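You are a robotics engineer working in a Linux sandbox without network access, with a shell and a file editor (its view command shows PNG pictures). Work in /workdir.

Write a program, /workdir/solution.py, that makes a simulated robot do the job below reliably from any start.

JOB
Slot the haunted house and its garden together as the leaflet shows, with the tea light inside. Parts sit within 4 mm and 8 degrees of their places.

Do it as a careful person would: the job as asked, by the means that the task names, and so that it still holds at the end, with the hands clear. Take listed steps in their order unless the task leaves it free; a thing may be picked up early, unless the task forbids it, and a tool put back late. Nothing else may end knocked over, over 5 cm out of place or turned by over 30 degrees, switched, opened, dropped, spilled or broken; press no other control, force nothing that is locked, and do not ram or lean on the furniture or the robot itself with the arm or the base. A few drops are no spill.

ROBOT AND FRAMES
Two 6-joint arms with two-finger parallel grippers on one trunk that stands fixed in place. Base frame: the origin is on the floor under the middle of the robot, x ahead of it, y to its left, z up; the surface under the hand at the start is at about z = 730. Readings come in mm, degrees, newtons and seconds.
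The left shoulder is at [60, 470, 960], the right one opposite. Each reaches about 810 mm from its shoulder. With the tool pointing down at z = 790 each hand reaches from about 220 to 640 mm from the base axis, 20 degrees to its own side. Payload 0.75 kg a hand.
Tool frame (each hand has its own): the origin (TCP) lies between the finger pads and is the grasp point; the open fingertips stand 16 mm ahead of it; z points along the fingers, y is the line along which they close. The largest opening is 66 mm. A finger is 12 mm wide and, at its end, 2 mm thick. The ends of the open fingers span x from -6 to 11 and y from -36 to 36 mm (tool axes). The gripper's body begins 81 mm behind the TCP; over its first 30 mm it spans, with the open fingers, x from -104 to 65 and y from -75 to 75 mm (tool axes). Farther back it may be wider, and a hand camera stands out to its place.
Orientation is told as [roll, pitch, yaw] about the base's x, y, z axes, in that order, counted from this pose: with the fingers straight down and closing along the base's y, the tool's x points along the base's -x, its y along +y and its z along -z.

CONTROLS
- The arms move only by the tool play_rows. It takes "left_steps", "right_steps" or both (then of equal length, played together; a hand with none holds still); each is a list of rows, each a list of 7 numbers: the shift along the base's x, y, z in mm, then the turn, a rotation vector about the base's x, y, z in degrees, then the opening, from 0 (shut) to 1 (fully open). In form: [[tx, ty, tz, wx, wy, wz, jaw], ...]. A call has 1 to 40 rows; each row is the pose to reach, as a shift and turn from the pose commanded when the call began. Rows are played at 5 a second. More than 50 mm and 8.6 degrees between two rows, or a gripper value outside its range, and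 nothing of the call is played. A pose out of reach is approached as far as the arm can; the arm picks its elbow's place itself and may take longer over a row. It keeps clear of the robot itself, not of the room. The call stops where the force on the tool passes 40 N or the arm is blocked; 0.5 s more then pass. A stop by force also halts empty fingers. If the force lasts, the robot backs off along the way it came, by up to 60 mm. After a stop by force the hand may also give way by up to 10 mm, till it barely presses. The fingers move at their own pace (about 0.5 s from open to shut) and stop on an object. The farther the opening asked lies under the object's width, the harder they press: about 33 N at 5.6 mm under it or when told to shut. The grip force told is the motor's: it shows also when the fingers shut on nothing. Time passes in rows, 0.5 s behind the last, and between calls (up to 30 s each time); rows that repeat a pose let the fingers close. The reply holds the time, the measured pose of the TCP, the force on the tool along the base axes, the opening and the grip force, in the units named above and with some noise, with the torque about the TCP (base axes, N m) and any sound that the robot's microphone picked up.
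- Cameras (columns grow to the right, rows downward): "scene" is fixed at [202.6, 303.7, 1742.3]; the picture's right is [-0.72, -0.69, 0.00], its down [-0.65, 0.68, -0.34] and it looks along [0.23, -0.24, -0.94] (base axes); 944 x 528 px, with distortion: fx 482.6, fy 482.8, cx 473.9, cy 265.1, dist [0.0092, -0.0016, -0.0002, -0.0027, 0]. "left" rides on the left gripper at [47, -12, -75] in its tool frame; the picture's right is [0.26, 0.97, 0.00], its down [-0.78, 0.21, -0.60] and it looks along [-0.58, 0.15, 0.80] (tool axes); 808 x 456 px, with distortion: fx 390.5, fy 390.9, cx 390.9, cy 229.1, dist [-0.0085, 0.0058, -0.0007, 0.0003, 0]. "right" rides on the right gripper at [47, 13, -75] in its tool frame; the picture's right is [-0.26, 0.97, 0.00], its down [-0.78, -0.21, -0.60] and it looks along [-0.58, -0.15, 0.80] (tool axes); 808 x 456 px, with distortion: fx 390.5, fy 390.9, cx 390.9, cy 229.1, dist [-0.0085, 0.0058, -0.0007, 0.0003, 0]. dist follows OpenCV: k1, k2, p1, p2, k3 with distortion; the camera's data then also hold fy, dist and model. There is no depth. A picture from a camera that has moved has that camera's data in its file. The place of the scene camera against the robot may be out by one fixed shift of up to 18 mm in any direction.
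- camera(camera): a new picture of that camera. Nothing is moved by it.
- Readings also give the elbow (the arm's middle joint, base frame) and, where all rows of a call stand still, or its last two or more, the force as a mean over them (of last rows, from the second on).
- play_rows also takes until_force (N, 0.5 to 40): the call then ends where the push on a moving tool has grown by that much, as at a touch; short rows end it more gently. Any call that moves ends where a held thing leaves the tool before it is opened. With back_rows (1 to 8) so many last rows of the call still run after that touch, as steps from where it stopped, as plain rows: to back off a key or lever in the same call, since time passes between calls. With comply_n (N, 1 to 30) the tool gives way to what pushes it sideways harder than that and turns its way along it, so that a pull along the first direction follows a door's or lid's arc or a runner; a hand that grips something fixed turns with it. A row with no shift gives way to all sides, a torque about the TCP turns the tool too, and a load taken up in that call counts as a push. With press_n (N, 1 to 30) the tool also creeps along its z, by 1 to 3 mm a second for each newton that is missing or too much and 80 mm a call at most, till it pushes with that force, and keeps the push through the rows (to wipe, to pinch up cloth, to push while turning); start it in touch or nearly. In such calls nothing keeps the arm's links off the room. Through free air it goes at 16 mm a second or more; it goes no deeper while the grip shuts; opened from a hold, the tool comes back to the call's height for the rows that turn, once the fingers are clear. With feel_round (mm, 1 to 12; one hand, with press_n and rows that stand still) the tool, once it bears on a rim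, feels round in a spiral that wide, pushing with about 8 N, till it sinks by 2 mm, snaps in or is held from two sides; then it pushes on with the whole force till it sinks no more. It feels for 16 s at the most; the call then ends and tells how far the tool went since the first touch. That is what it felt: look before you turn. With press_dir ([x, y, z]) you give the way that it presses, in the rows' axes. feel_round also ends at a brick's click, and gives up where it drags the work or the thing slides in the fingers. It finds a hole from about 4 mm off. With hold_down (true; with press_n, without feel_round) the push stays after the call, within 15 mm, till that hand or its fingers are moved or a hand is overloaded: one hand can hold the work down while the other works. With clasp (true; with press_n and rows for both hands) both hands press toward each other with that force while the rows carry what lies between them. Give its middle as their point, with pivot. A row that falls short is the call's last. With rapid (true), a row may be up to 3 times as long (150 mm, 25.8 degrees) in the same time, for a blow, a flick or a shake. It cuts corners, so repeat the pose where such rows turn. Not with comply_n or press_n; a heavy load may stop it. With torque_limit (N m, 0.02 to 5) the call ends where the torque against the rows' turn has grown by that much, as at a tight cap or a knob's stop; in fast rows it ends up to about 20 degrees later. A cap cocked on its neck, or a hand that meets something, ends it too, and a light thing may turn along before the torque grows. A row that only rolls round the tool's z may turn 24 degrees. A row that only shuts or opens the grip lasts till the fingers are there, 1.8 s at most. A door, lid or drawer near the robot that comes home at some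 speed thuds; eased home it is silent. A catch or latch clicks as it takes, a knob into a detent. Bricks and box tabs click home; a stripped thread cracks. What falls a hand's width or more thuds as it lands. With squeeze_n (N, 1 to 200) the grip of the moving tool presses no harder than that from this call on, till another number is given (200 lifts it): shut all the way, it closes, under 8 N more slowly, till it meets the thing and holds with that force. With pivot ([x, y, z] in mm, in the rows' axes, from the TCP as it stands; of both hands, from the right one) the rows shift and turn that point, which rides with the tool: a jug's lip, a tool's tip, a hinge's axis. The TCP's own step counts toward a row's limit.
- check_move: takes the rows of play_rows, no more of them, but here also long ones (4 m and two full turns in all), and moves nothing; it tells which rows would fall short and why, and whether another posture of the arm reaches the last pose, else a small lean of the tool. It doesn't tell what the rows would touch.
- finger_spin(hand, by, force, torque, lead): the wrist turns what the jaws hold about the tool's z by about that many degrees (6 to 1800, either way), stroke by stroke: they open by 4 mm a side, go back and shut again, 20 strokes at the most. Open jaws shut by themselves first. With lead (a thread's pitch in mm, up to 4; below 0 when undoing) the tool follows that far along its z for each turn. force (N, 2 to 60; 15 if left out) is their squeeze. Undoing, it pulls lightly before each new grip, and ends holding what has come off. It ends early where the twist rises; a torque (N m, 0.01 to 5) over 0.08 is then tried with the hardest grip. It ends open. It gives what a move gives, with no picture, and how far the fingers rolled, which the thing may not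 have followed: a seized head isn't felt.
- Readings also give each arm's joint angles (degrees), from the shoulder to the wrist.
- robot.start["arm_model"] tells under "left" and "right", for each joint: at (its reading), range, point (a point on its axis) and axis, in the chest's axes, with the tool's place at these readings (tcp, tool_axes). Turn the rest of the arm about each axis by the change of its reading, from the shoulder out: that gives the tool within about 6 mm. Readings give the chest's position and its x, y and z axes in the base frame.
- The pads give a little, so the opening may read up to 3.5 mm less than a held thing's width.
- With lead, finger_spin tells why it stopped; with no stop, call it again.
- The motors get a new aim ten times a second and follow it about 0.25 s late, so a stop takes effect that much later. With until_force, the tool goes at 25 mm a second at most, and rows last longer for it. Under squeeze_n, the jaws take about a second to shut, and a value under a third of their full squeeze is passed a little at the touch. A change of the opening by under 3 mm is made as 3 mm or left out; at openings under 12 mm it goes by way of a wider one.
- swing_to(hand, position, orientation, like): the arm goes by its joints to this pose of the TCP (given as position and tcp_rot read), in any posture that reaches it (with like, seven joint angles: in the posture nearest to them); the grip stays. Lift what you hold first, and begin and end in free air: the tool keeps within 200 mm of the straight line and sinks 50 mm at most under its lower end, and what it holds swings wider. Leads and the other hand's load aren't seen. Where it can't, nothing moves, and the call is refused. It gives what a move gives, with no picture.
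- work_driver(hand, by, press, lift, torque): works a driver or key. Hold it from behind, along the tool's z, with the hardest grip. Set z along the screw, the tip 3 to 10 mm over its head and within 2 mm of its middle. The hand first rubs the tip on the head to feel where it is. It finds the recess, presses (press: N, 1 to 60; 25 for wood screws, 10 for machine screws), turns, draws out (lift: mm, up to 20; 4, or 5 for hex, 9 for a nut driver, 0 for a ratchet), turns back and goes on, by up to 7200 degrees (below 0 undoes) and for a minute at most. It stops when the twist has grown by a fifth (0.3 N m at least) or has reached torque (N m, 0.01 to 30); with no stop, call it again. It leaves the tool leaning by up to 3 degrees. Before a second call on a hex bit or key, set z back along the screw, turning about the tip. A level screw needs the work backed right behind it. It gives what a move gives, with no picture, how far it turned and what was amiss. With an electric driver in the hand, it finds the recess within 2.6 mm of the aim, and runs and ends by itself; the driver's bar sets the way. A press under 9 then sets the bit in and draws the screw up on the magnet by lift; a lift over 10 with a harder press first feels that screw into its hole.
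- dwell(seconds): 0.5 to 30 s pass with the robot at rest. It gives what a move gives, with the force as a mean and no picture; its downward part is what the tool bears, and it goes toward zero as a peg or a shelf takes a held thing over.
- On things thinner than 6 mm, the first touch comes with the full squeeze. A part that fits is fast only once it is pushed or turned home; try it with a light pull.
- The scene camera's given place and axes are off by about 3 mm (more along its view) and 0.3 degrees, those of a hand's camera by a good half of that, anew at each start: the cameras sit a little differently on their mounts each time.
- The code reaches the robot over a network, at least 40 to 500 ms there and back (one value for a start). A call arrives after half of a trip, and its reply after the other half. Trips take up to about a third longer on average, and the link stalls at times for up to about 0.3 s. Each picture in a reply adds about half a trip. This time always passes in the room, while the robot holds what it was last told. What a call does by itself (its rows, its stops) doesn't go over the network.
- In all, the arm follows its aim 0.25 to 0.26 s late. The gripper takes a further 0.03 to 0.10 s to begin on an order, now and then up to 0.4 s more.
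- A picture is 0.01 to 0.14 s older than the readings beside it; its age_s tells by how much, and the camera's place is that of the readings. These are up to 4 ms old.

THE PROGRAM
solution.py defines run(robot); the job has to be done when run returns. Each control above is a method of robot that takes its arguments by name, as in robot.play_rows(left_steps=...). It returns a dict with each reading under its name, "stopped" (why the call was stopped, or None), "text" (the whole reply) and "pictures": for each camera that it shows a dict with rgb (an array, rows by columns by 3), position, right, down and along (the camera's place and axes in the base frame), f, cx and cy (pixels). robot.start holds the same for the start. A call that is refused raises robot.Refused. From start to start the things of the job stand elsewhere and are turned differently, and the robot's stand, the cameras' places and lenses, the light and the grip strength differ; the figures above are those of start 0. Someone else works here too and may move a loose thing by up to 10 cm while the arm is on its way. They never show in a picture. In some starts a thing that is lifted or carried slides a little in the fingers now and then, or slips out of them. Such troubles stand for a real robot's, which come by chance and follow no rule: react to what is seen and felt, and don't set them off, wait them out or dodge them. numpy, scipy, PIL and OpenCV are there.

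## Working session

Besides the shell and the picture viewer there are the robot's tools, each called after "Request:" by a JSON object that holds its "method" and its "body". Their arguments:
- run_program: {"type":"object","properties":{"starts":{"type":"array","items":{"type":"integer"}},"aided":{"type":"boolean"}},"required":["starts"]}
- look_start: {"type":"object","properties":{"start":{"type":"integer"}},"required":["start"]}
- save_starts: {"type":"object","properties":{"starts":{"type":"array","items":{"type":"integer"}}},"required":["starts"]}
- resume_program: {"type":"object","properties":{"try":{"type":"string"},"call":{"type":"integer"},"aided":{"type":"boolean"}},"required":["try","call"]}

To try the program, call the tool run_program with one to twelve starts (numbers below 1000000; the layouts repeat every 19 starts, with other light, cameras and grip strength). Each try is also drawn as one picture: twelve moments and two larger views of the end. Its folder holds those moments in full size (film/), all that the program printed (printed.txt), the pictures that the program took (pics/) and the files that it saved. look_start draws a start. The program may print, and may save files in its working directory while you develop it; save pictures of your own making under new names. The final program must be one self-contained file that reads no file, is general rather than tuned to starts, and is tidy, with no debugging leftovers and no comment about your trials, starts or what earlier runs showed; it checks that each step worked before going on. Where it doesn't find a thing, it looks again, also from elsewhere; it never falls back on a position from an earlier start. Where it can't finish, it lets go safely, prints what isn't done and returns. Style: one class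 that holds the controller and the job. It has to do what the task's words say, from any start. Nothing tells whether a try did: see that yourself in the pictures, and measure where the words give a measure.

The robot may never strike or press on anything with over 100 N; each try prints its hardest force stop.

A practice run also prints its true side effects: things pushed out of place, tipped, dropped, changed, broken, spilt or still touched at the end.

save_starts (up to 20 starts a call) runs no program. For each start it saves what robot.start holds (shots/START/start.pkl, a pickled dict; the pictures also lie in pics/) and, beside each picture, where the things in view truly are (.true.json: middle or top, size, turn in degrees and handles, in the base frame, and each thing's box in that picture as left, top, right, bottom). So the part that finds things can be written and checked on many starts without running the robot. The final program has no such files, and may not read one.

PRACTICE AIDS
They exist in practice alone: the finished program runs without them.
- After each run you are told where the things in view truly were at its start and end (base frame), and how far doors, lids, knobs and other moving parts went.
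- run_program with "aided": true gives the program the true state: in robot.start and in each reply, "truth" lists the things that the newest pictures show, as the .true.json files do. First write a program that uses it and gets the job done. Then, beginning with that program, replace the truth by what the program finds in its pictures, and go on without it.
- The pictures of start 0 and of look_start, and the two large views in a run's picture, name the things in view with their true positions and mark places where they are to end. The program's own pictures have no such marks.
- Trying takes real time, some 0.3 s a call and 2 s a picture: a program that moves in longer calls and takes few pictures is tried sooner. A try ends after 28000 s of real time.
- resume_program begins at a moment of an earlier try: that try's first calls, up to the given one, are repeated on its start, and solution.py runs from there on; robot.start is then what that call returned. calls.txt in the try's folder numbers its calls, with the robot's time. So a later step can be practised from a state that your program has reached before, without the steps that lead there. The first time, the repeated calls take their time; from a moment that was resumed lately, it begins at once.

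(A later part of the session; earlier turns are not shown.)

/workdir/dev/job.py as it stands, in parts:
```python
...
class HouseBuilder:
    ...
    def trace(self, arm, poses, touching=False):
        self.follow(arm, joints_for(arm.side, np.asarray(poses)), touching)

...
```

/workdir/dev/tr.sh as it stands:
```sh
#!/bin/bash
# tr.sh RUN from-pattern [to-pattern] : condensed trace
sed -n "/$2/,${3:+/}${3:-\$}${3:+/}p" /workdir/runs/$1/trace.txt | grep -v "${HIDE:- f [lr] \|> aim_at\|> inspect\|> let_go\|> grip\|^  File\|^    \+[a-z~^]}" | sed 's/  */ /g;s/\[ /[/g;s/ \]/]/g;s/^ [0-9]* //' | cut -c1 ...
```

```bash
cd /workdir && for r in 38 45 46 47; do echo == $r; HIDE='> aim_at\|> inspect' dev/tr.sh 023_start$r "place_base" | head -24; done; grep -n "def garden" -A32 src/c_shapes.py
```

```text
== 38
c87 > place_base
c87 > drag base
c87 > keep_track base
c87 > park right
c88 f r 25 miss [0.4 -1.1 2.4] [-0.1 -0.26 -0.19 -0.19 0.14 0.42] q [26 -11 106 0 85 26] F [2.4, 1.5, 1.7] w 41.0
c89 f l 11 miss [-0.3 0.8 -1.6] [0.01 -0.01 0.28 0.06 -0.34 0.06] q [21 20 104 65 40 114] F [4.5, -1.1, -1.8] w 65.9
c90 M20 ok [34] 1119/0.96 | base 1071/0.96 [-0.3 -0.2 0.2 0.1 0.1 -0.1]
c90 > grip left base
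c93 f l 25 miss [-0. -0.3 1.] [-0.04 -0.12 -0.03 0.2 0.11 -0.07] q [53 33 97 0 50 65] F [-1.4, 2.6, 1.0] w 32.0
c94 M21 ok [35] 280/0.93 | base 280/0.93 [-1.4 -1.2 0.3 0.1 0.4 -0.1]
c95 f l 11 miss [-0.3 -0.5 0.4] [0. 0.01 -0.13 0.2 0.17 -0.25] q [53 36 96 1 48 65] F [0.0, -0.7, 1.0] w 32.0
c96 > let_go left
c97 f l 2 miss [0.1 -0. 0.1] [-0.01 -0. -0.02 0. 0.02 -0.01] q [53 36 96 1 48 65] F [0.2, -1.3, 0.6] w 31.3
c99 f l 10 miss [0.1 1.2 -0.2] [-0.01 -0.04 0.13 -0.24 0.03 0.24] q [53 33 96 0 51 65] F [-0.8, 0.5, -3.2] w 32.4
c99 ! grip the left hand missed the base
c99 > recover window wall
c99 > let_go left
c100 f l 2 miss [0.2 -0.3 0.2] [0.04 0.01 -0.06 -0.12 0.01 0.12] q [53 33 96 0 51 65] F [1.1, -0.3, -0.6] w 32.4
c102 f l 4 miss [0.1 0.5 -0.9] [-0.03 0.11 0.02 -0.06 -0.04 0.01] q [53 33 96 0 52 65] F [-0.7, 0.0, -3.2] w 48.2
c102 > let_go right
c103 f r 2 miss [-0. -0. -0.] [0.03 -0.06 0.06 -0.05 -0.09 0.04] q [25 -12 106 0 85 25] F [0.8, 0.0, -1.0] w 41.0
c105 f r 4 miss [0.6 0.3 1.1] [0.03 0.05 -0.26 -0.04 0.12 -0.06] q [25 -11 105 0 86 25] F [-0.7, 0.1, -2.3] w 57.2
c105 > place_base
c105 > drag base
== 45
c104 > place_base
c104 > drag base
c104 > keep_track base
c106 f r 10 miss [-0.5 1. 2.3] [0.01 -0.14 -0.14 0.28 0.01 -0.14] q [51 44 44 7 89 41] F [1.2, 0.8, -2.2] w 65.9
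c107 M20 ok [43] 1203/0.96 | base 1155/0.96 [-0. -1.2 0.7 -0.1 -0.1 0.1]
c107 > grip right base
c109 f r 17 miss [0.2 -0.5 0.3] [0.01 -0.06 0.04 -0.21 0.05 0.31] q [45 40 85 0 55 -46] F [3.2, 2.7, -1.2] w 32.0
c110 M21 ok [44] 455/0.96 | base 432/0.96 [-0.6 0.5 -0.7 0. 0.1 0.]
c111 f r 11 miss [-0.8 0.2 6.2] [0.03 -0.83 0.2 0.17 0.56 -0.19] q [46 41 86 0 53 -46] F [-4.5, -5.6, 16.3] w 31.4
c112 ODD play_rows {'stopped': 'stopped in row 1 (right hand): the force on the tool passed its limit at 40 N (the readings are from after the stop); the commanded pose i
c113 ODD swing_to {'stops so far': '1, the hardest at 40 N'}
c113 ! grip the right arm stopped: stopped in row 1 (right hand): the force on the tool passed its limit at 40 N (the readings are from after the stop); the commanded pos
c113 > recover window wall
c113 > let_go left
c114 ODD play_rows {'stops so far': '1, the hardest at 40 N'}
c114 f l 2 miss [-0.2 0.2 -0.8] [-0.04 0.05 -0.06 -0.35 -0.19 0.39] q [48 27 127 148 36 -98] F [0.9, -0.5, -1.4] w 65.9
c115 ODD play_rows {'stops so far': '1, the hardest at 40 N'}
c115 f l 4 miss [0.4 -0.1 1.1] [-0.01 -0.21 -0.06 -0.16 -0.28 0.32] q [48 26 127 147 35 -97] F [1.6, -2.4, -4.2] w 65.9
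c115 > let_go right
c116 ODD play_rows {'stops so far': '1, the hardest at 40 N'}
c116 f r 2 miss [0.3 0.1 0.2] [-0.02 0.02 -0.09 -0. 0.07 -0.01] q [46 42 85 0 53 -46] F [-0.6, -0.6, 0.0] w 0.0
c117 ODD play_rows {'stops so far': '1, the hardest at 40 N'}
c118 ODD play_rows {'stops so far': '1, the hardest at 40 N'}
c118 f r 8 miss [0.1 0.6 -0.3] [0.02 0.11 -0.14 0.08 0.01 0.08] q [46 40 85 0 55 -46] F [0.1, 0.8, -3.1] w 16.0
== 46
c96 > place_base
c96 > drag base
c96 > keep_track base
c96 > park right
c97 f r 22 miss [-1.1 -0.8 -1.1] [0.02 0.05 0.17 -0.11 0.21 0.03] q [26 -11 106 0 85 26] F [0.9, 0.1, 1.2] w 41.2
c98 f l 16 miss [0.2 1.3 0.] [-0.12 -0.28 0.52 -0.13 -0.49 0.32] q [70 25 96 -35 40 116] F [1.5, -1.1, -2.5] w 66.0
c99 M20 ok [40] 1120/0.95 | base 1076/0.95 [1. 1.6 -0.9 0.1 -0.1 -0.2]
c99 > grip right base
c102 f r 33 miss [-0.6 0.9 -1.] [0.02 0.09 -0.05 0.33 -0.14 -0.12] q [47 58 59 -42 40 -109] F [-4.3, -5.2, 1.3] w 32.2
c103 M21 ok [41] 212/0.95 | base 212/0.95 [-0.6 0.2 0.4 0.4 0.1 -0.3]
c104 f r 11 miss [0.1 0.1 1.1] [0.03 -0.04 -0.16 0.12 0.27 -0.11] q [47 61 58 -44 40 -107] F [-2.8, -2.4, 1.9] w 32.2
c105 > let_go right
c106 f r 2 miss [-0.1 -0. -0.1] [0.01 -0. 0.03 -0.02 -0.01 0.04] q [47 61 58 -44 39 -107] F [0.9, 3.3, -0.3] w 31.0
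c108 f r 9 miss [-0.3 0.8 -0.5] [0.01 -0.01 0.15 -0. -0.35 0.15] q [47 58 58 -42 40 -109] F [5.4, 5.8, -3.4] w 32.2
c108 ! grip the right hand missed the base
c108 > recover window wall
c108 > let_go left
c109 f l 2 miss [-0.2 -0.7 0.1] [0.01 -0. -0. 0.05 -0.2 0.15] q [70 24 96 -34 39 116] F [-0.1, -2.4, -0.3] w 66.0
c110 f l 4 miss [0. 0.3 -0.1] [-0.03 -0.04 0.09 -0. -0.06 0.04] q [70 23 96 -34 40 115] F [0.7, -1.2, -1.9] w 66.0
c110 > let_go right
c111 f r 2 miss [-0.1 0. 0.2] [-0. -0.06 0.07 0.02 -0.04 0.07] q [47 58 59 -42 40 -109] F [1.0, 1.3, 0.8] w 32.2
c113 f r 3 miss [-0.4 -0.3 0.1] [-0.01 -0.05 -0.01 0.27 0.17 -0.27] q [47 57 58 -41 41 -111] F [4.2, 5.1, -3.2] w 48.0
c113 > place_base
c113 > drag base
== 47
c82 > place_base
c82 > drag base
c82 > keep_track base
c83 > park left
c84 f l 20 miss [-0.4 -0.3 -0.5] [0.15 0.01 0.09 -0.09 -0.01 0.01] q [26 -11 106 0 85 26] F [3.6, -2.0, 0.6] w 66.0
c85 f r 16 miss [-0.2 1.3 1.3] [0.09 0.06 -0.3 -0.08 -0.01 0.21] q [63 47 42 -14 76 130] F [4.7, 8.2, 1.2] w 66.0
c86 M20 ok [34] 1174/0.96 | base 1128/0.96 [-0.2 -0.2 -0.4 0.1 0.3 0.]
c86 > grip right base
c90 f r 42 miss [-0.6 -0.8 -1.4] [-0.03 0.04 0.14 0.09 0.02 -0.06] q [42 53 64 -31 46 -115] F [0.3, 0.3, 1.1] w 32.0
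c91 M21 ok [35] 285/0.95 | base 285/0.95 [-0.6 -0.9 1.1 -0.1 -0.2 -0.1]
c92 f r 11 miss [-0.6 -0.5 -0.3] [-0.04 -0.03 0.02 0.34 0.18 0.] q [42 56 63 -31 44 -114] F [-4.4, -3.2, 1.4] w 32.0
c93 > let_go right
c94 f r 2 miss [-0.1 0. 0.1] [0.03 -0.05 0.12 -0.17 -0.09 0.17] q [42 56 63 -31 44 -114] F [-0.7, -0.8, -1.2] w 31.2
c96 f r 9 miss [-0.3 0.2 -0.2] [0. -0.04 0.09 0.09 -0.11 0.25] q [42 53 63 -30 46 -115] F [4.5, 4.7, -2.9] w 32.2
c96 ! grip the right hand missed the base
c96 > recover window wall
c96 > let_go left
c97 f l 2 miss [0. 0. 0.] [-0. 0. -0. -0. 0. -0.] q [26 -11 106 0 85 26] F [0.9, -0.8, 0.3] w 66.0
c98 f l 3 miss [0.4 0. 0.3] [0.01 -0.2 0.14 -0.07 -0.34 0.01] q [26 -12 105 0 86 26] F [-1.0, 0.0, -2.0] w 66.0
c98 > let_go right
c99 f r 2 miss [-0.5 -0.9 -0.4] [-0.01 -0.03 0.11 -0.03 0.15 0.04] q [42 53 64 -30 46 -115] F [-1.0, -1.3, -0.3] w 32.2
c101 f r 3 miss [0.3 1. 0.5] [0.02 -0.02 -0.04 0.04 -0.21 0.25] q [42 53 64 -29 46 -115] F [5.3, 4.3, -3.3] w 48.1
c101 > place_base
c101 > drag base
213:def garden():
214-    """The base: x along it, y from its fences to its house, z up from its top."""
215-    slots = [(u, v, 9.5) for u in (-39, 9) for v in (4, 72)] + [
216-        (98, 52, 14.5), (-118, -38, 13), (-62, -38, 7.5), (56, -38, 10.5), (116, -38, 10.5),
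217-        (-95, -82, 25.5), (84, -82, 25.5)]
218-    prints = [(rectangle(-15, 38, 42, 34), EARTH, GREEN), (oval(-15, 38, 18.8, 18.8), ANY, EARTH),
219-              (rectangle(-116, 50, 20.25, 20.25), RIM, GREEN),
220-              (rectangle(-116, 50, 18.5, 18.5), (80, 68, 55), RIM)]
221-    for u, v, half in slots:
222-        prints += [(rectangle(u, v, half, 1.8), SLOT, RIM),
223-                   (rectangle(u, v, half + 1.7, 3.55), RIM, GREEN)]
224-    prints += [(oval(-19 + 8 * (k % 2), -10 - 16 * k, 15, 6.5), STONE, GREEN) for k in range(6)]
225-    return slab(150, 100, GREEN, ANY, [(level(p, 0), a, b) for p, a, b in prints])
226-
227-
228-def tea_light():
229-    body = prism(oval(0, 0, 18, 18, 24), 0, 16.5, WHITE, ANY)
230-    flame = prism(oval(0, 0, 3.5, 3.5, 6), 16.5, 35, ANY, ANY)
231-    return shape(body + flame, blocks=[corners_of(body), corners_of(flame)])
232-
233-
234-def roof():
235-    """x across the ridge, z up from the eaves."""
236-    section = [(51.9, 0), (54.1, 2.3), (0, 64.3), (0, 59.5)]
237-    panel = [(carry(turn(X, 90), corners), colour)
238-             for corners, colour in prism(section, -47.8, 47.8, BOARD, SLATE)]
239-    del panel[4]
240-    other = [(carry(turn(Z, 180), corners), colour) for corners, colour in panel]
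241-    chimney = prism(rectangle(0, 0, 10, 10), 53, 84.4, BRICK, BRICK)
242-    return shape(panel + other + chimney, [(level(rectangle(0, 0, 6, 1.8), 84.4), SLOT, BRICK)],
243-                 [corners_of(piece) for piece in (panel, other, chimney)])
244-
245-
```

View /workdir/runs/023_start46/film.png

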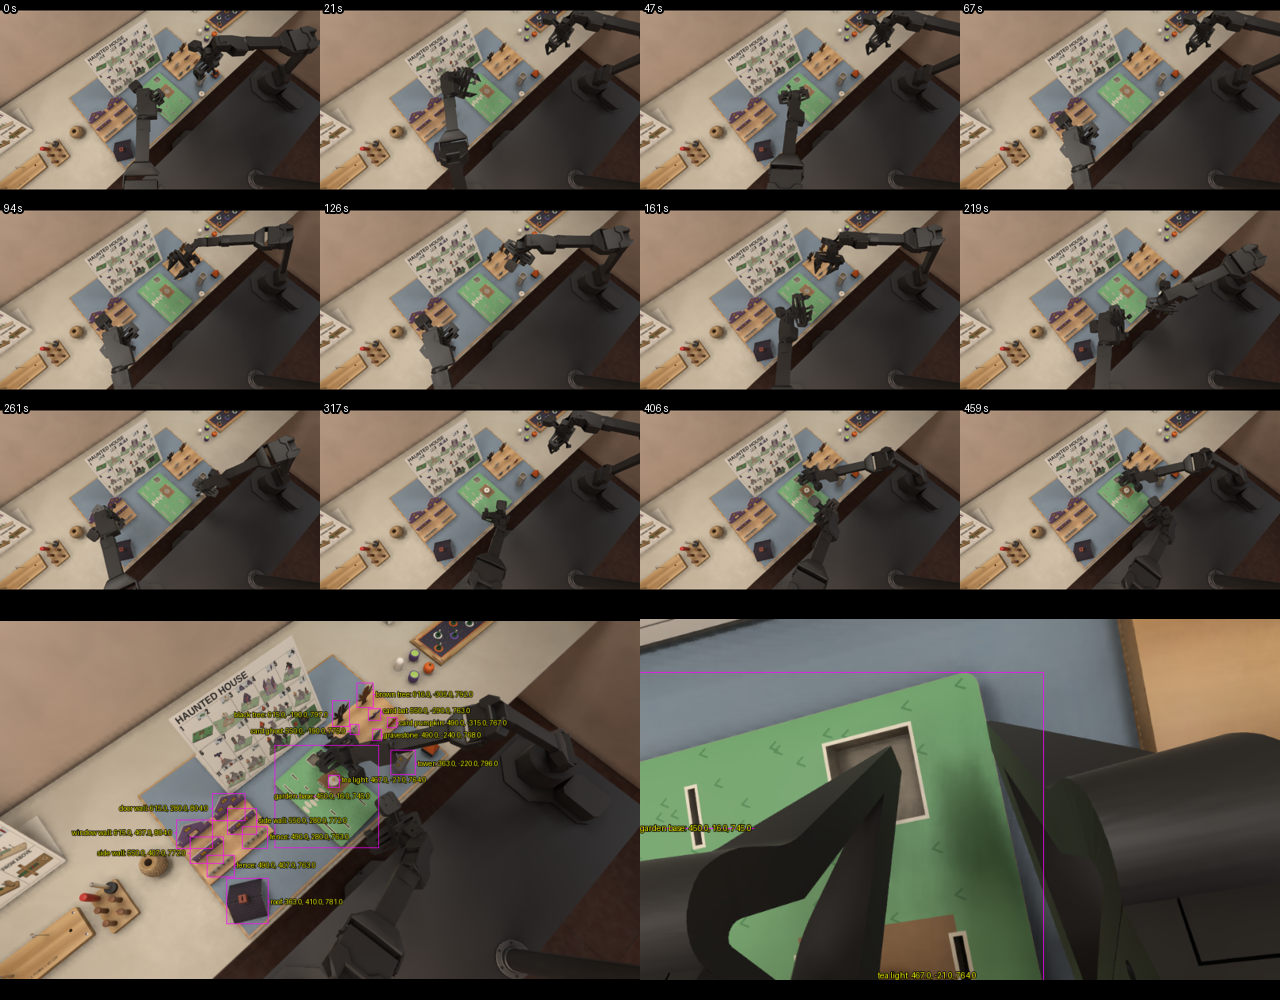

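```bash
cd /workdir && W=200 dev/tr.sh 023_start39 "TASK 8" | head -90
```

```text
c269 TASK 8 cap cpu 86
c269 > set_part cap
c269 > keep_track cap
c271 M63 ok [91] 148/0.94 | cap 148/0.94 [0.7 -2.3 2.2 -0.2 -0.5 -0.1]
c271 OFF cap [-196.59 -409.32 -103.17 -0.75 -0.32 -37.23]
c271 > advance cap cap
c271 PLAN cap right stopover 10.7 tcp [3. 0. 18.] lean 5
c274 M64 ok [92] 100/0.74 | cap 100/0.74 [0.4 -0.5 -0.2 0.4 0.7 -0.]
c276 > lift right
c277 > seat right cap
c277 OFF cap [-153.25 -182.76 31.37 0.15 -0.02 12.03]
c282 M65 ok [93, 94] 1041/0.88 | cap 80/0.75 55/0.59 [-0.2 1.2 -3.2 0.6 1.8 -0.1] | base 111/0.94 560/0.94 [0.6 -0.1 -0.5 0. -0.1 -0.]
c282 grip right [-0.42 1.11 3.17 -0.63 1.77 0.03]
c282 OFF cap [-0.47 1.5 8.17 0.54 1.74 -0.1]
c282 OFF cap [-0.47 1.5 8.17 0.54 1.74 -0.1]
c283 at [0.6 -2.2 1.9 -0.3 -0.2 -0.1] aim [0. 0. 4. 0. 0. 0.]
c283 > work_down right
c284 at [-0.4 -0.1 -0.5 0. 0.2 0.2] aim [0. 0. -2.5 0. 0. 0.]
c286 M66 ok [95, 96] 1026/0.89 | cap 83/0.78 58/0.62 [-0. 0. -0. 0.1 0.1 0.] | base 94/0.93 556/0.94 [0.2 -0. 0.3 0.1 0.1 0.]
c286 grip right [-0.42 1.14 3.21 -0.72 1.89 -0.01]
c286 OFF cap [-1.11 0.49 -0.68 0.04 0.3 0.26]
c290 M67 ok [97] 109/0.85 | cap 109/0.85 [2. -1.6 1.2 -0.6 -0.8 -0.8]
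c290 OFF cap [174.57 -201.03 -104.9 -0.71 -0.73 40.03]
c290 > keep_track cap
c291 > park left
c294 M68 ok [98] 136/0.86 | cap 136/0.86 [-1.6 1.3 -2.6 0.4 2.1 0.8]
c294 OFF cap [172.53 -201.04 -107.51 -1.1 1.39 40.85]
c294 > advance cap cap
c294 PLAN cap left straight 1.4 tcp [1. 0. 18.] lean -10
c295 > park right
c298 M69 ok [99] 119/0.81 | cap 119/0.81 [-0. 0.8 0.5 0.1 0. -0.]
c300 OFF cap [171.41 -200.36 -108.1 -0.91 1.39 40.89]
c300 > lift left
c301 > seat left cap
c301 OFF cap [170.76 -200.91 -79.29 -1.05 1.76 40.81]
c305 M70 ok [100, 101] 872/0.84 | cap 66/0.63 69/0.85 [0.5 -0.8 2.4 -0.5 -1.2 -0.1] | tower 88/0.99 217/0.85 [0.7 -0.4 0.2 -0.1 -0.1 -0.] | base 134/1.00 80/1.00 [0.3 0.1 -0. 0. -0.1 -0.1]
c305 grip left [-0.66 -0.74 -2.29 0.48 -1.2 0.04]
c305 OFF cap [0.94 -3.04 22.5 -0.77 -1.15 -0.43]
c305 OFF cap [0.94 -3.04 22.5 -0.77 -1.15 -0.43]
c305 > nest left
c306 at [-0.3 0.7 2.3 -0.2 -0.1 0.] aim [0. 0. 3. 0. 0. 0.]
c306 > work_down left
c307 at [0.6 0.6 0.3 0.2 -0.2 0.] aim [0. 0. -2.5 0. 0. 0.]
c309 M71 ok [102, 103] 717/0.85 | cap 68/0.65 57/0.70 [0.1 0.1 -0.2 -0.1 -0. 0.] | tower 78/0.96 138/0.91 [0.1 0.1 0.4 -0.1 0. 0.] | base 106/1.00 72/1.00 [-0.2 0.3 0.2 -0. 0. 0.]
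c309 grip left [-0.73 -0.66 -2.08 0.56 -1.22 0.01]
c309 OFF cap [0.27 -0.8 -0.18 -0.06 -0.36 -0.14]
c313 M72 ok [104] 397/0.90 | cap 112/0.92 [-0.6 -0.1 0. -0.3 0.3 0.7] | base 72/1.00 [-1. -0.4 -0.1 0.2 0. 0.]
c313 OFF cap [0.81 -0.89 -0.04 -0.56 -0.2 0.33]
c313 TASK 9 black tree cpu 95
c313 > set_part black tree
c313 > keep_track black tree
c315 M73 ok [105] 577/0.86 | black tree 225/0.84 [-0.3 -0.1 0.3 -0.1 0.3 -0.4] | rack 105/0.98 [0.8 -0.4 -0.5 0.2 0. 0.4]
c315 OFF black tree [-137.85 -78.48 -0.44 -0.31 0.13 -0.53]
c315 > advance black tree black tree
c315 PLAN black tree right straight 1.1 tcp [16. 0. 62.] lean 20
c318 M74 ok [106] 322/0.83 | black tree 92/0.72 [-0.5 0.5 0.3 0.7 -0. 0.3] | rack 84/1.00 [-0.2 0.2 -0. 0.2 0.2 -0.3]
c320 OFF black tree [138.13 76.92 -1.4 -0.57 -0.22 0.14]
c320 > lift right rack
c322 M75 ok [107] 203/0.93 | rack 84/1.00 [-0.3 -0.1 0.8 -0.2 -0.2 0.1]
c322 > seat right black tree
c322 OFF black tree [138.39 76.28 28.39 -0.88 -0.27 0.29]
c327 M76 ok [108, 109] 1298/0.87 | black tree 64/0.75 218/0.93 [-0. 0.7 1.2 0.1 0.6 -0.5] | base 231/0.96 366/0.92 [0.5 0.2 0.1 -0.2 -0.1 0.1]
c327 grip right [-0.23 0.59 -1.18 -0.22 0.64 0.42]
c327 OFF black tree [-1.61 -0.7 21.53 0.25 0.67 -0.46]
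c327 OFF black tree [-1.61 -0.7 21.53 0.25 0.67 -0.46]
c327 > nest right
c328 at [1.2 -1. 1.6 0. -0.2 0.1] aim [0. 0. 3. 0. 0. 0.]
c328 > work_down right
c329 at [0.3 1. -0.5 -0.1 0.1 -0.1] aim [0. 0. -2.5 0. 0. 0.]
c331 M77 ok [110, 111] 1199/0.86 | black tree 61/0.84 191/0.95 [-0. -0.9 -0.1 -1. 0.1 0.] | base 212/0.95 333/0.90 [-0.1 0.1 -0.1 0. 0. 0.]
c331 grip right [-0.25 0.61 -1.11 0.71 0.69 0.74]
c331 OFF black tree [-0.61 0.21 -0.09 -1.07 0.13 -0.11]
c335 M78 ok [112] 982/0.83 | black tree 245/0.86 [0.4 0.2 0.3 3. -0.2 -0.] | base 331/0.89 [-0.3 0.1 0.4 -0. 0.1 -0.1]
c335 OFF black tree [-0. 0.46 -0.09 1.99 -0.16 -0.03]
c335 TASK 10 brown tree cpu 99
c335 > set_part brown tree
c335 > keep_track brown tree
c338 M79 ok [113] 672/0.88 | brown tree 216/0.89 [0.4 1.5 0.5 0.2 -0.3 0.3] | rack 280/0.98 [-0.5 1.1 -0.6 -0.3 0.1 0.1]
c338 OFF brown tree [75.85 -252.36 -12.41 2.26 1.46 89.87]
c338 > advance brown tree brown tree
c338 PLAN brown tree right straight 1.9 tcp [28. 0. 79.] lean 15
c341 M80 ok [114] 225/0.82 | brown tree 73/0.77 [0.2 -0.7 0.6 -0.3 -0.1 -0.1] | rack 55/1.00 [0.3 -0.1 0.3 -0. -0.1 0.1]
c343 OFF brown tree [-77. 252.6 -12.06 -2.12 -0.74 89.84]
c343 > lift right rack
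c345 M81 ok [115] 144/0.80 | rack 42/1.00 [-0. -1.7 0.3 0.1 -0.1 -0.1]
c345 > seat right brown tree
c345 OFF brown tree [-75.55 251.54 16.67 -2.37 -1.16 89.88]
c345 > park left
c352 M82 ok [116, 117] 1083/0.82 | brown tree 71/0.88 165/0.76 [1.5 0.5 -0.9 -0.3 -0.9 -0.4] | black tree 54/0.61 222/0.91 [0. -0.2 -0.1 0.1 -0. -0.2] | base 105/0.93 116/0.98 [0.1 -0.4 -0.4 0.1 0. 0.
c352 grip right [-0.55 0.66 0.47 0.15 -0.89 0.43]
```

```bash
cd /workdir && W=230 dev/tr.sh 023_start39 "c352 grip" | head -60; echo; W=230 dev/tr.sh 023_start49 "TASK 10" "TASK 11"| sed -n '12,60p'
```

```text
c446 > keep_track rack
c448 M103 ok [143] 598/0.83 | rack 193/0.96 [0.1 0.6 -0.4 0. -0.3 0.1]
c451 M104 ok [144] 92/0.90 | gravestone 44/0.81 [-0.1 -1.1 0.3 0.6 -0.1 0.] | rack 48/1.00 [0.8 0.3 0.5 0.1 -0. 0.1]
c455 M105 ok [145] 44/0.92 | rack 24/1.00 [2.1 1.1 0.8 -0.1 -0.1 0.8]
c457 M106 ok [146] 48/0.94 | rack 25/1.00 [1.9 0.5 -0.2 -0.1 -0.1 0.4]
c460 > keep_track rack
c463 M107 ok [147] 481/0.85 | rack 170/0.99 [-1.9 -0.7 -0.4 -0.1 0.2 0.2]
c463 OFF brown tree [67.56 -230.35 -11.17 1.35 1.62 89.52]
c463 > keep_track brown tree
c465 M108 ok [148] 319/0.93 | brown tree 219/0.92 [-0.4 -0.4 -0.6 -3.9 -0.6 0.5] | rack 87/1.00 [0. -0.5 -0.5 0.3 -0. 0.2]
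c465 OFF brown tree [-67.97 230.79 -11.78 -1.91 1.28 -89.94]
c465 > advance brown tree brown tree
c465 PLAN brown tree right straight 2.2 tcp [28. 0. 79.] lean 15
c469 M109 ok [149] 203/0.77 | brown tree 62/0.65 [-0.1 0.8 0.7 0.5 -0.2 -0.5] | rack 49/0.98 [-0.6 0. 0.6 -0.1 0.1 -0.1]
c471 OFF brown tree [-66.32 230.7 -12.41 0.5 1.88 89.84]
c471 > lift right rack
c473 M110 ok [150] 141/0.82 | rack 40/1.00 [0.2 -1.3 0.4 -0. -0.1 -0.]
c473 > seat right brown tree
c473 OFF brown tree [-67.59 229.7 18.92 0.81 2.07 89.85]
c479 M111 ok [151, 152] 1434/0.82 | brown tree 58/0.83 189/0.81 [4.7 0.6 -0.7 -0.2 -3.1 -0.2] | black tree 62/0.70 247/0.92 [0.4 0.3 -0.3 0.1 -0. -0.2] | base 109/0.90 208/0.83 [-0.1 -0.1 0.1 -0. 0.2 -0.]
c479 grip right [-0.64 0.77 -0.65 0.13 -3.09 0.26]
c479 OFF brown tree [2.78 -0.34 113.71 -0.25 -3.32 -0.18]
c479 OFF brown tree [2.78 -0.34 113.71 -0.25 -3.32 -0.18]
c480 at [-0. 0.4 106.2 0.1 -0.2 0.] aim [0. 0. 106. 0. 0. 0.]
c480 > work_down right
c481 at [-0.4 -0. 92.2 0.1 -0.2 -0.1] aim [0. 0. 92.2 0. 0. 0.]
c482 at [0.7 -0.7 78.6 -0.1 -0.3 0.] aim [0. 0. 78.2 0. 0. 0.]
c483 at [1. -1.3 64.6 -0.3 -0.1 0.1] aim [0. 0. 64.6 0. 0. 0.]
c484 at [0. -0.4 50.7 -0.3 -0.1 0.2] aim [0. 0. 50.6 0. 0. 0.]
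c485 at [-0.5 -1.8 37.3 -0.3 0.1 -0.] aim [0. 0. 36.7 0. 0. 0.]
c486 at [-0.2 -0.8 23.2 -0.2 0.1 0.1] aim [0. 0. 23.3 0. 0. 0.]
c487 at [-0.9 -0.7 9.7 -0.2 0.1 -0.2] aim [0. 0. 9.2 0. 0. 0.]
c488 at [-0.6 -0.8 0.3 -0.3 0.2 -0.2] aim [0. 0. -2.5 0. 0. 0.]
c490 M112 BAD [153, 154] 841/0.71 | brown tree 43/0.83 98/0.91 [0. 0. 0. 0. -0. 0.] | black tree 18/0.15 63/0.56 [0. 0. -0. -0. 0. -0.] | base 35/0.76 183/0.81 [0. -0. 0. 0. -0. 0.]
c494 M113 BAD [155, 156] 1142/0.78 | brown tree 39/0.75 92/0.83 [0. 0. 0. 0. 0. 0.] | black tree 22/0.18 95/0.65 [0. 0. -0. -0. 0. -0.] | base 34/0.72 495/0.94 [0. -0. 0. 0. -0. 0.]
c499 M114 BAD [157, 158] 1221/0.78 | brown tree 40/0.77 95/0.88 [-0. 0. 0. 0. -0. 0.] | black tree 19/0.15 80/0.62 [0. 0. -0. -0. 0. -0.] | base 35/0.76 369/0.92 [0. -0. 0. 0. -0. 0.]
c500 ! seat the brown tree isn't seen over the black tree
c500 > recover brown tree
c505 > find_in_hand right
c507 M115 ok [159] 178/0.87 | brown tree 178/0.87 [0.1 -0.4 0.5 0.1 -0.5 -0.1]
c507 > keep_track black tree
c512 M116 ok [160] 993/0.87 | black tree 242/0.92 [-1.1 1.9 -0.3 0.4 -0.1 0.1] | base 317/0.85 [-0.6 1.1 -0.5 0.1 0. 0.4]
c512 > advance brown tree brown tree
c512 PLAN brown tree right straight 0.1 
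c512 > seat right brown tree
c512 OFF brown tree [0.15 -1.03 133.46 -0.63 -0.69 0.18]
c512 > park left
c519 M117 ok [161, 162] 1027/0.80 | brown tree 59/0.84 172/0.78 [0.2 0.3 -0.6 -0.2 0.2 0.1] | black tree 52/0.60 217/0.83 [0.8 -0. 0.4 0.2 -0.1 -0.2] | base 106/0.90 13/0.93 [0.4 -0.4 0.5 -0.1 -0.1 -0.2]
c519 grip right [-1.27 1.33 -0.11 0.34 -2.92 0.18]
```

```bash
cd /workdir && cat > dev/tr.sh <<'E'
#!/bin/bash
# tr.sh RUN from-pattern [to-pattern] : condensed trace
sed 's/  */ /g;s/\[ /[/g;s/ \]/]/g;s/^ [0-9]* //' /workdir/runs/$1/trace.txt | sed -n "/$2/,${3:+/}${3:-\$}${3:+/}p" | grep -v "${HIDE:- f [lr] \|> aim_at\|> inspect\|> let_go\|> grip\|> park\|> work_down\|^ File\| OFF \| grip [lr]}" | cut -c1-${W:-170}
E
W=230 dev/tr.sh 023_start39 "c352 grip" | head -40; echo; W=230 dev/tr.sh 023_start49 "c519 grip" "TASK 11"| head -30; cat src/d_vision.py
```

```text
c353 at [1.7 0.2 104.3 0.3 -0.2 -0.] aim [0. 0. 106. 0. 0. 0.]
c354 at [-0.3 1.2 89.4 0.1 -0.1 -0.2] aim [0. 0. 90.4 0. 0. 0.]
c355 at [0.3 -0.6 75.3 0.1 0. 0.1] aim [0. 0. 75.4 0. 0. 0.]
c356 at [0.2 0. 60.9 0. -0.2 0.] aim [0. 0. 61.3 0. 0. 0.]
c357 at [0.2 -0.3 46.5 0. 0.2 -0.2] aim [0. 0. 46.9 0. 0. 0.]
c358 at [-0.8 -0.3 32.1 -0.3 -0.2 -0.] aim [0. 0. 32.5 0. 0. 0.]
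c359 at [0.1 -1.1 21.1 -0. -0. -0.2] aim [0. 0. 18.1 0. 0. 0.]
c360 at [0.6 -0.4 7.8 0.1 -0.2 -0.] aim [0. 0. 7.1 0. 0. 0.]
c361 at [0.4 -0.9 0.1 -0. 0.1 0.1] aim [0. 0. -2.5 0. 0. 0.]
c363 M83 BAD [118, 119] 590/0.72 | brown tree 63/0.94 83/0.92 [-0. -0. 0. -0. -0. -0.] | black tree 20/0.15 99/0.74 [-0. 0. -0. -0. 0. 0.] | base 27/0.56 101/0.98 [0. -0. 0. 0. -0. 0.]
c366 M84 ok [120, 121] 1139/0.78 | brown tree 68/0.80 156/0.82 [-0.1 1.7 0.1 1.3 -0. -0.2] | black tree 14/0.11 134/0.82 [1.1 -0.9 -4.7 -1.4 1. 0.7] | base 32/0.74 298/0.91 [0.3 0.3 -0.1 0.1 0.6 0.1]
c367 at [1.4 1.1 100.8 0.2 -0.3 0.] aim [0. 0. 106. 0. 0. 0.]
c368 at [0.4 0.2 82.6 0.2 -0. 0.2] aim [0. 0. 83.1 0. 0. 0.]
c369 at [0.6 0.6 67.5 0.2 -0.2 0.1] aim [0. 0. 68.6 0. 0. 0.]
c370 at [0. 0.1 52.8 0.1 0.2 0.1] aim [0. 0. 53.5 0. 0. 0.]
c371 at [0.6 0.9 38. 0.3 -0.1 0.1] aim [0. 0. 38.8 0. 0. 0.]
c372 at [-0.7 -0.7 27.5 -0. 0.3 0.2] aim [0. 0. 24. 0. 0. 0.]
c373 at [0.4 0.1 13.8 0.3 -0.1 0.2] aim [0. 0. 13.5 0. 0. 0.]
c374 at [0.1 -0.4 1.5 0.2 0. 0.1] aim [0. 0. -0.2 0. 0. 0.]
c375 at [-0.7 -1.2 1.4 -0. 0.2 0.1] aim [0. 0. -2.5 0. 0. 0.]
c377 M85 ok [122, 123] 1127/0.79 | brown tree 65/0.77 152/0.79 [0.6 0.4 -0.3 0.3 -0.4 -0.1] | black tree 15/0.12 130/0.84 [0.7 -0.3 -1.2 -0.5 0.5 0.] | base 34/0.79 302/0.92 [-0.2 0.3 0.1 -0.1 -0.1 0.]
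c378 at [-0.1 2.9 101. 0.4 -0.3 -0.4] aim [0. 0. 106. 0. 0. 0.]
c379 at [0. 2. 79.9 0.3 0. -0.1] aim [0. 0. 81.7 0. 0. 0.]
c380 at [-0.1 1.2 66.4 0.2 0. -0.3] aim [0. 0. 65.9 0. 0. 0.]
c381 at [0.3 2. 50.4 0.4 -0.2 0.1] aim [0. 0. 52.4 0. 0. 0.]
c382 at [1.2 0.4 34.2 0.2 -0. -0.] aim [0. 0. 36.4 0. 0. 0.]
c383 at [0. 0.3 20.1 0.2 -0. 0.1] aim [0. 0. 20.2 0. 0. 0.]
c384 at [0.7 1.3 3.9 0.4 -0. 0.] aim [0. 0. 6.1 0. 0. 0.]
c385 at [-0.3 -1.1 0.9 -0.2 0.3 -0.2] aim [0. 0. -2.5 0. 0. 0.]
c387 M86 ok [124, 125] 1095/0.78 | brown tree 61/0.88 144/0.80 [0.7 0.3 -0.2 0.3 -0.6 0.] | black tree 13/0.11 122/0.80 [0.1 -0.3 0.7 0.1 -0.6 0.3] | base 35/0.81 300/0.91 [-0.1 -0.1 0.3 -0.1 -0.2 0.]
c388 at [1.2 0.7 103.7 0. -0.1 -0.1] aim [0. 0. 106. 0. 0. 0.]
c389 at [0.2 0.4 83.7 0.1 -0.1 -0.] aim [0. 0. 84.7 0. 0. 0.]
c390 at [0.4 -0.8 69.4 -0.1 0.1 -0.1] aim [0. 0. 69.7 0. 0. 0.]
c391 at [-0.2 -0.1 55.1 0. 0.1 -0.] aim [0. 0. 55.4 0. 0. 0.]
c392 at [0. -0.5 41.4 -0.1 0.1 -0.2] aim [0. 0. 41.1 0. 0. 0.]
c393 at [-0.7 0.7 27.8 0.1 0.1 -0.2] aim [0. 0. 27.4 0. 0. 0.]
c394 at [-0.8 0.2 16.2 -0.1 0.3 -0.] aim [0. 0. 13.8 0. 0. 0.]
c395 at [-0. 1.7 0.9 0.3 -0.1 -0.1] aim [0. 0. 2.2 0. 0. 0.]
c396 at [-0.5 -0.4 0.5 -0.2 0.2 -0.3] aim [0. 0. -2.5 0. 0. 0.]
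c398 M87 ok [126, 127] 1111/0.79 | brown tree 59/0.83 145/0.77 [0.7 -0.4 -0.3 -0.3 -0.6 0.] | black tree 17/0.14 124/0.81 [0.3 -0.1 -0.8 -0. 0.5 -0.] | base 37/0.80 302/0.91 [-0.1 0.1 -0.4 0.1 0.1 0.]

c520 at [0.9 -0.6 105.8 0.1 -0.2 0.2] aim [0. 0. 106. 0. 0. 0.]
c521 at [-1. 0.2 92.3 -0. 0.1 0.1] aim [0. 0. 91.6 0. 0. 0.]
c522 at [1.2 -1. 79.3 -0. -0.2 0.4] aim [0. 0. 78.3 0. 0. 0.]
c523 at [-0.2 -0.6 65.9 -0.2 -0.1 0.2] aim [0. 0. 65.3 0. 0. 0.]
c524 at [0.6 -0.9 52. 0.1 -0.1 0.2] aim [0. 0. 51.9 0. 0. 0.]
c525 at [-0.4 0.4 38.1 0. -0.2 0.2] aim [0. 0. 38. 0. 0. 0.]
c526 at [0. -1.4 24.9 -0.2 -0. 0.4] aim [0. 0. 24.1 0. 0. 0.]
c527 at [0.2 -0.7 11.7 -0.2 -0. 0.4] aim [0. 0. 10.9 0. 0. 0.]
c528 at [-0.3 -0.8 0.1 -0.1 -0. 0.2] aim [0. 0. -2.3 0. 0. 0.]
c530 M118 ok [163, 164] 504/0.70 | brown tree 42/0.88 53/0.78 [1.1 0.4 0.2 0.2 -0.8 -0.] | black tree 31/0.26 85/0.70 [-1.1 0.2 0.9 -0.5 -0.3 -1.] | base 35/0.81 13/1.00 [-0.5 0.6 0.5 0. -0. 0.1]
c534 M119 ok [165] 400/0.80 | brown tree 114/0.86 [0.6 0.6 -2. -0.9 0.3 0.2] | base 14/1.00 [0.6 -0.8 -1.5 -0.1 0.1 0.1]
c534 TASK 11 gravestone cpu 130
# -------------------------------------------------------------------- vision

TILE = 90.0
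TONE_AXES = np.array([[0.7, 6.5, 0], [0.7, -6.5, -4.5], [0.7, 0, 4.5]], np.float32)


def tone(rgb):
    """Colour in units in which light and shade count for little."""
    return np.log(np.asarray(rgb, np.float32) + 22) @ TONE_AXES


def likeness(a, b):
    gap = a - b
    return np.fmax(0, np.square(4 / (4 + np.einsum("...k,...k", gap, gap))))


def lit(colours, rise):
    """The tones of faces whose normals point upward by that share."""
    return tone(colours * np.interp(rise, (-1, 0, 1), (0.42, 0.6, 1.0))[..., None])


def make_view(picture, pose, gain, robot_bodies):
    """A picture with its camera's frame, and with the blocks of the robot in that frame."""
    lens = np.array([[picture["f"], 0, picture["cx"]], [0, picture["fy"], picture["cy"]], Z])
    plain = cv2.undistort(np.asarray(picture["rgb"]), lens, np.array(picture["dist"], float))
    rgb = cv2.GaussianBlur(plain.astype(np.float32), (0, 0), 0.6) / np.float32(gain)
    return frame("view", None, pose, lens=lens, rgb=rgb, tones=tone(rgb),
                 size=np.array(rgb.shape[1::-1]), screens=screens_for(pose, robot_bodies))


def screens_for(pose, robot_bodies):
    screens = [planes @ inverse(world(body)) @ pose
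               for body in robot_bodies for planes in body.shape.blocks]
    return [planes for planes in screens if planes[:, 3].max() > 2]


def pixels(view, points):
    seen = carry(inverse(world(view)), points)
    depth = np.maximum(seen[..., 2:], 1e-3)
    return seen[..., :2] / depth * np.diag(view.lens)[:2] + view.lens[:2, 2]


def in_frame(view, spots, border=4):
    inside = (spots > border) & (spots < view.size - border)
    return inside[..., 0] & inside[..., 1]


def behind_block(eye, points, planes, margin):
    """Whether the lines from the eye to the points pass through a convex block."""
    start = planes[:, :3] @ eye + planes[:, 3] - margin
    end = planes[:, :3] @ points.T + (planes[:, 3:] - margin)
    front = start > 0
    hidden = (end[front] <= 0).all(0)
    with np.errstate(all="ignore"):
        share = start[:, None] / (start[:, None] - end[:, hidden])
    leave = np.where(end[~front][:, hidden] > 0, share[~front], 1).min(0, initial=1)
    hidden[hidden] = share[front].max(0, initial=0) < leave
    return hidden


def behind_sheet(eye, points, sheet, margin):
    hidden = np.zeros(len(points), bool)
    for face in (-CARD / 2, CARD / 2):
        with np.errstate(all="ignore"):
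            share = (face - eye[1]) / (points[:, 1] - eye[1])
            hit = eye + share[:, None] * (points - eye)
        short = (share > 0) & ((1 - share) * length(points - eye) > 0.6)
        hidden |= short & (on_sheet(sheet, hit[:, 0], hit[:, 2]) > -margin)
    return hidden


def hidden_by_things(eye, points, things, own=None):
    hidden, rays = np.zeros(len(points), bool), unit(points - eye)
    for thing in things:
        pose, model = world(thing), thing.shape
        to_middle = carry(pose, model.middle) - eye
        near = (rays @ to_middle) ** 2 > to_middle @ to_middle - (model.radius + 2) ** 2
        near &= ~hidden
        if near.any():
            back, margin = inverse(pose), -0.3 if thing is own else 0.7
            ends = carry(back, eye), carry(back, points[near])
            for planes in model.blocks:
                hidden[near] |= behind_block(*ends, planes, margin)
            if model.sheet is not None:
                hidden[near] |= behind_sheet(*ends, model.sheet, margin)
    return hidden


def hidden_by_robot(view, points):
    seen, hidden = carry(inverse(world(view)), points), np.zeros(len(points), bool)
    for planes in view.screens:
        hidden |= behind_block(0 * Z, seen, planes, 0.5)
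    return hidden


def expected_edges(view, thing, things, stride=1):
    """The edge points of a thing that a view should show, with the tones on both sides."""
    model, pose, camera, focal = thing.shape, world(thing), world(view), view.lens[0, 0]
    own, ahead, normals, breadths, colours = (values[::stride] for values in (
        model.points, model.along, model.normals, model.breadths, model.colours))
    points, to_eye = carry(pose, own), carry(inverse(pose), camera[:3, 3]) - own
    distance = length(to_eye)
    facing = np.einsum("nsk,nk->ns", normals, to_eye) / distance[:, None]
    wide = (facing > 0.06) & (facing * breadths * focal / distance[:, None] > 2.2)
    tones = np.where(wide[..., None], lit(colours, normals @ pose[2, :3]), np.nan)
    spots = pixels(view, points)
    along = pixels(view, carry(pose, own + ahead)) - spots
    stretch = length(along)
    keep = np.flatnonzero(
        ~np.isnan(tones).all((1, 2)) & (likeness(tones[:, 0], tones[:, 1]) < 0.7)
        & (stretch * distance / focal > 0.25) & in_frame(view, spots))
    keep = keep[~hidden_by_robot(view, points[keep])]
    keep = keep[~hidden_by_things(camera[:3, 3], points[keep], things, thing)]
    return Record(view=view, thing=thing, points=own[keep], spots=spots[keep],
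                  across=along[keep, ::-1] * (-1, 1) / stretch[keep, None],
                  tones=tones[keep].astype(np.float32), weight=np.minimum(1, stretch[keep]))


def sample(image, spots):
    spots = spots.astype(np.float32)
    return cv2.remap(image, spots[..., 0], spots[..., 1], cv2.INTER_LINEAR,
                     borderMode=cv2.BORDER_REPLICATE)


def contrast(tones, before, after):
    """How much better the tones on the two sides of an edge fit than they would if swapped."""
    left, right = tones[..., 0, :], tones[..., 1, :]
    known = np.maximum(1, (~np.isnan(tones[..., 0])).sum(-1))
    return (likeness(before, left) - likeness(after, left)
            + likeness(after, right) - likeness(before, right)) / known


def match_edges(edges, reach):
    """Seeks each edge point across its edge, up to so many pixels off."""
    offsets = np.arange(-reach - 1.5, reach + 1.6, 0.5)
    rgb = sample(edges.view.rgb, edges.spots[:, None] + edges.across[:, None] * offsets[:, None])
    tones, offsets = tone(rgb), offsets[3:-3]
    slope = length(rgb[:, 4:-2] - rgb[:, 2:-4])
    peak = np.zeros(slope.shape, bool)
    peak[:, 1:-1] = (slope[:, 1:-1] >= slope[:, :-2]) & (slope[:, 1:-1] > slope[:, 2:])
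    score = peak * (slope > 3) * contrast(edges.tones[:, None], tones[:, :-6], tones[:, 6:])
    best = np.clip((score * (1 - 0.3 * (offsets / reach) ** 2)).argmax(1), 1, len(offsets) - 2)
    rows = np.arange(len(best))
    before, top, after = (slope[rows, best + k] for k in (-1, 0, 1))
    fine = np.clip(0.25 * (before - after) / (before - 2 * top + after - 1e-6), -0.5, 0.5)
    edges.found = edges.spots + edges.across * (offsets[best] + fine)[:, None]
    edges.matched = score[rows, best] > 0.12


def evenly(count, most):
    return np.linspace(0, count - 1, min(most, count)).astype(int)


def edge_scores(view, spots, across, tones, gap):
    """How well edges fit at each of several sets of spots."""
    before, after = (sample(view.tones, spots + side * gap * across) for side in (-1, 1))
    shown = in_frame(view, spots) & ~np.isnan(before[..., 0] + after[..., 0])
    return (contrast(tones, before, after) * shown).mean(-1)


def best_offset(view, edge_sets, reach):
    """The shift in the picture at which the expected edges fit best."""
    spots, across, tones = (np.concatenate([getattr(edges, key) for edges in edge_sets])
                            for key in ("spots", "across", "tones"))
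    best, pitch, some = np.zeros(2), max(1.0, reach / 12), evenly(len(spots), 200)
    for span, step in ((reach, pitch), (pitch, 1.0))[:1 + (pitch > 1)]:
        offsets = best + grid(*[np.arange(-span, span + 0.1, step)] * 2)
        scores = edge_scores(view, spots[some] + offsets[:, None], across[some], tones[some],
                             1 + step / 2)
        best = offsets[scores.argmax()]
    return best


def edge_equations(edges, nodes):
    """How far each edge point misses, and how steps of the free frames would move it."""
    view, camera = edges.view, world(edges.view)
    points = carry(world(edges.thing), edges.points)
    seen = carry(inverse(camera), points)
    edges.miss = ((edges.found - pixels(view, points)) * edges.across).sum(1)
    across = edges.across * np.diag(view.lens)[:2]
    pull = np.c_[across, -(across * seen[:, :2]).sum(1) / seen[:, 2]] / seen[:, 2:]
    slopes = np.zeros((len(points), len(nodes), 6))
    for k, node in enumerate(nodes):
        sign = rides_on(edges.thing, node) - rides_on(view, node)
        if sign:
            pose = world(node)
            local = pull @ camera[:3, :3].T @ pose[:3, :3]
            lever = np.radians(np.cross(carry(inverse(pose), points), local))
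            slopes[:, k] = sign * np.c_[local, lever]
    return slopes.reshape(len(points), -1)


def fit(views, targets, things, free, search=0, reaches=(6, 4, 2.5, 2)):
    """Moves the free frames until the targets' edges lie on those in the views.

    free lists (frame, how far it may be out along and about its own axes).
    """
    nodes, starts = [node for node, _ in free], [node.local for node, _ in free]
    prior = np.concatenate([doubt for _, doubt in free]).astype(float) ** -2
    for stage, reach in enumerate(reaches):
        edge_sets = []
        for view in views:
            shown = [expected_edges(view, thing, things) for thing in targets]
            shown = [edges for edges in shown if len(edges.spots)]
            for _, group in itertools.groupby(shown, lambda edges: id(root_of(edges.thing))):
                group = list(group)
                wide = search and not stage and sum(len(edges.spots) for edges in group) > 25
                offset = best_offset(view, group, search) if wide else 0
                for edges in group:
                    edges.spots = edges.spots + offset
                    match_edges(edges, reach)
            edge_sets += shown
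        for repeat in range(4):
            scale = search if search and not stage and not repeat else max(0.5, reach / 4)
            gone = [step_of(inverse(start) @ node.local) for start, node in zip(starts, nodes)]
            information, pull = np.diag(prior), -prior * np.concatenate(gone)
            for edges in edge_sets:
                slopes = edge_equations(edges, nodes)
                weight = edges.matched * edges.weight / (1 + (edges.miss / scale) ** 2)
                information += slopes.T @ (slopes * weight[:, None])
                pull += slopes.T @ (weight * edges.miss)
            for node, step in zip(nodes, np.linalg.solve(information, pull).reshape(-1, 6)):
                node.local = node.local @ moved(step)
    return Record(edges=edge_sets, information=information)


def agreement(result, thing, view=None):
    """How many of the expected edge points of a thing, or of all, a fit found, and their share."""
    hits = [edges.matched & (np.abs(edges.miss) < 1.1) for edges in result.edges
            if (thing is None or edges.thing is thing) and (view is None or edges.view is view)]
    count = sum(int(hit.sum()) for hit in hits)
    return count, count / max(1, sum(map(len, hits)))


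def rating_of(result, thing):
    """From 0 to 1: how surely a fit of one thing has found it, and pinned it both ways."""
    count, share = agreement(result, thing)
    flat = world(thing)[:2, :3]
    pinned = np.linalg.eigvalsh(flat @ result.information[:3, :3] @ flat.T).min()
    return share * min(1, count / max(45, thing.shape.radius), pinned / 10)


def foreseen_doubt(view, targets, things, free):
    """How unsure the first free frame would be after a fit to a view, in mm."""
    information = np.diag(np.concatenate([doubt for _, doubt in free]).astype(float) ** -2)
    for thing in targets:
        edges = expected_edges(view, thing, things)
        if len(edges.spots):
            edges.found = edges.spots
            slopes = edge_equations(edges, [node for node, _ in free])
            information += slopes.T @ (slopes * edges.weight[:, None])
    return np.sqrt(np.diag(inverse(information))[:6] @ (1, 1, 1, 0.4, 0.4, 0.4))


def without_robot(view):
    """The same view, blank where the robot is in the way."""
    spots = grid(*[np.arange(4, size, 8) for size in view.size[::-1]], [1])[:, (1, 0, 2)]
    hidden = hidden_by_robot(view, carry(world(view), 250 * unit(spots @ inverse(view.lens).T)))
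    hidden = hidden.reshape(view.size[1] // 8, -1).astype(np.uint8)
    hidden = cv2.resize(hidden, view.size, interpolation=cv2.INTER_NEAREST)[..., None]
    tones = np.where(hidden, np.float32(np.nan), view.tones)
    return frame("view", None, world(view), lens=view.lens, size=view.size, tones=tones, screens=[])


def key_colour(colour, height, radius, share):
    """A colour that fills a share of the disc round a point on a thing's z axis."""
    return Record(colour=np.array(colour), point=height * Z, radius=radius, share=share)


def shows_key(view, poses, key):
    keyed = np.max([likeness(view.tones[::2, ::2], lit(key.colour, rise)) for rise in (0, 1)], 0)
    sums, points = cv2.integral(np.uint8(keyed > 0.55)), carry(poses, [key.point])[:, 0]
    spots = pixels(view, points)
    half = key.radius * view.lens[0, 0] / length(points - world(view)[:3, 3])[:, None]
    (left, top), (right, bottom) = (
        (np.clip(spots + side * half, 0, view.size) / 2).astype(int).T for side in (-1, 1))
    count = sums[bottom, right] - sums[top, right] - sums[bottom, left] + sums[top, left]
    return count > key.share * half[:, 0] ** 2


def sightings(view, thing, things, tiles, attitudes, key):
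    """The likeliest pose of a thing on each tile and in each attitude, with its score."""
    view, model, found = without_robot(view), thing.shape, []
    pitch, stride = max(3.0, model.radius / 25), 1 + len(model.points) // 250
    shifts = grid(*[np.arange(-TILE / 2, TILE / 2 + 1, pitch)] * 2, [0])
    places = np.asarray(tiles)[:, None] + shifts
    middles = places + carry(attitudes[0], model.middle)
    vacancies = in_frame(view, pixels(view, middles), -model.radius / 2)
    if key:
        vacancies[vacancies] = shows_key(view, shift(places[vacancies]) @ attitudes[0], key)
    for other in things:
        vacancies[vacancies] = distance_to(
            other.shape, carry(inverse(world(other)), middles[vacancies])) > 5
    for own, vacant in zip(places, vacancies):
        centre = own[vacant].mean(0) if vacant.any() else None
        for attitude in attitudes if vacant.any() else ():
            thing.local = shift(centre) @ attitude
            edges = expected_edges(view, thing, things + [thing], stride)
            if len(edges.spots) * stride > 20:
                gap = 0.5 + 0.7 * pitch * view.lens[0, 0] / length(centre - view.local[:3, 3])
                kept = own[vacant]
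                for count, most in ((14, 50), (70, 1))[len(kept) < 70:]:
                    some = evenly(len(edges.spots), count)
                    spots = pixels(view, carry(attitude, edges.points[some]) + kept[:, None])
                    scores = edge_scores(view, spots, edges.across[some], edges.tones[some], gap)
                    kept = kept[np.argsort(-scores)[:most]]
                found.append((scores.max() * np.sqrt(edges.weight.sum()), shift(kept[0]) @ attitude))
    return sorted(found, key=lambda sighting: -sighting[0])
```

```bash
cd /workdir && cat dev/ov.py; python3 dev/ov.py 023_start39 1 0.9 83 84 87
```

```text
import sys;sys.path.insert(0,'/workdir/dev')
import cv2;from mont import mont
run,cols,scale=sys.argv[1],int(sys.argv[2]),float(sys.argv[3]);ims=[]
for n in sys.argv[4:]:
    im=cv2.imread(f'/workdir/runs/{run}/ov/%03d.jpg'%int(n))
    for k in range(0,im.shape[1],808):
        p=im[:,k:k+808].copy();cv2.putText(p,n,(5,30),0,1,(0,255,255),2);ims.append(p)
mont(ims,'/workdir/pics/g.png',cols,scale)
```

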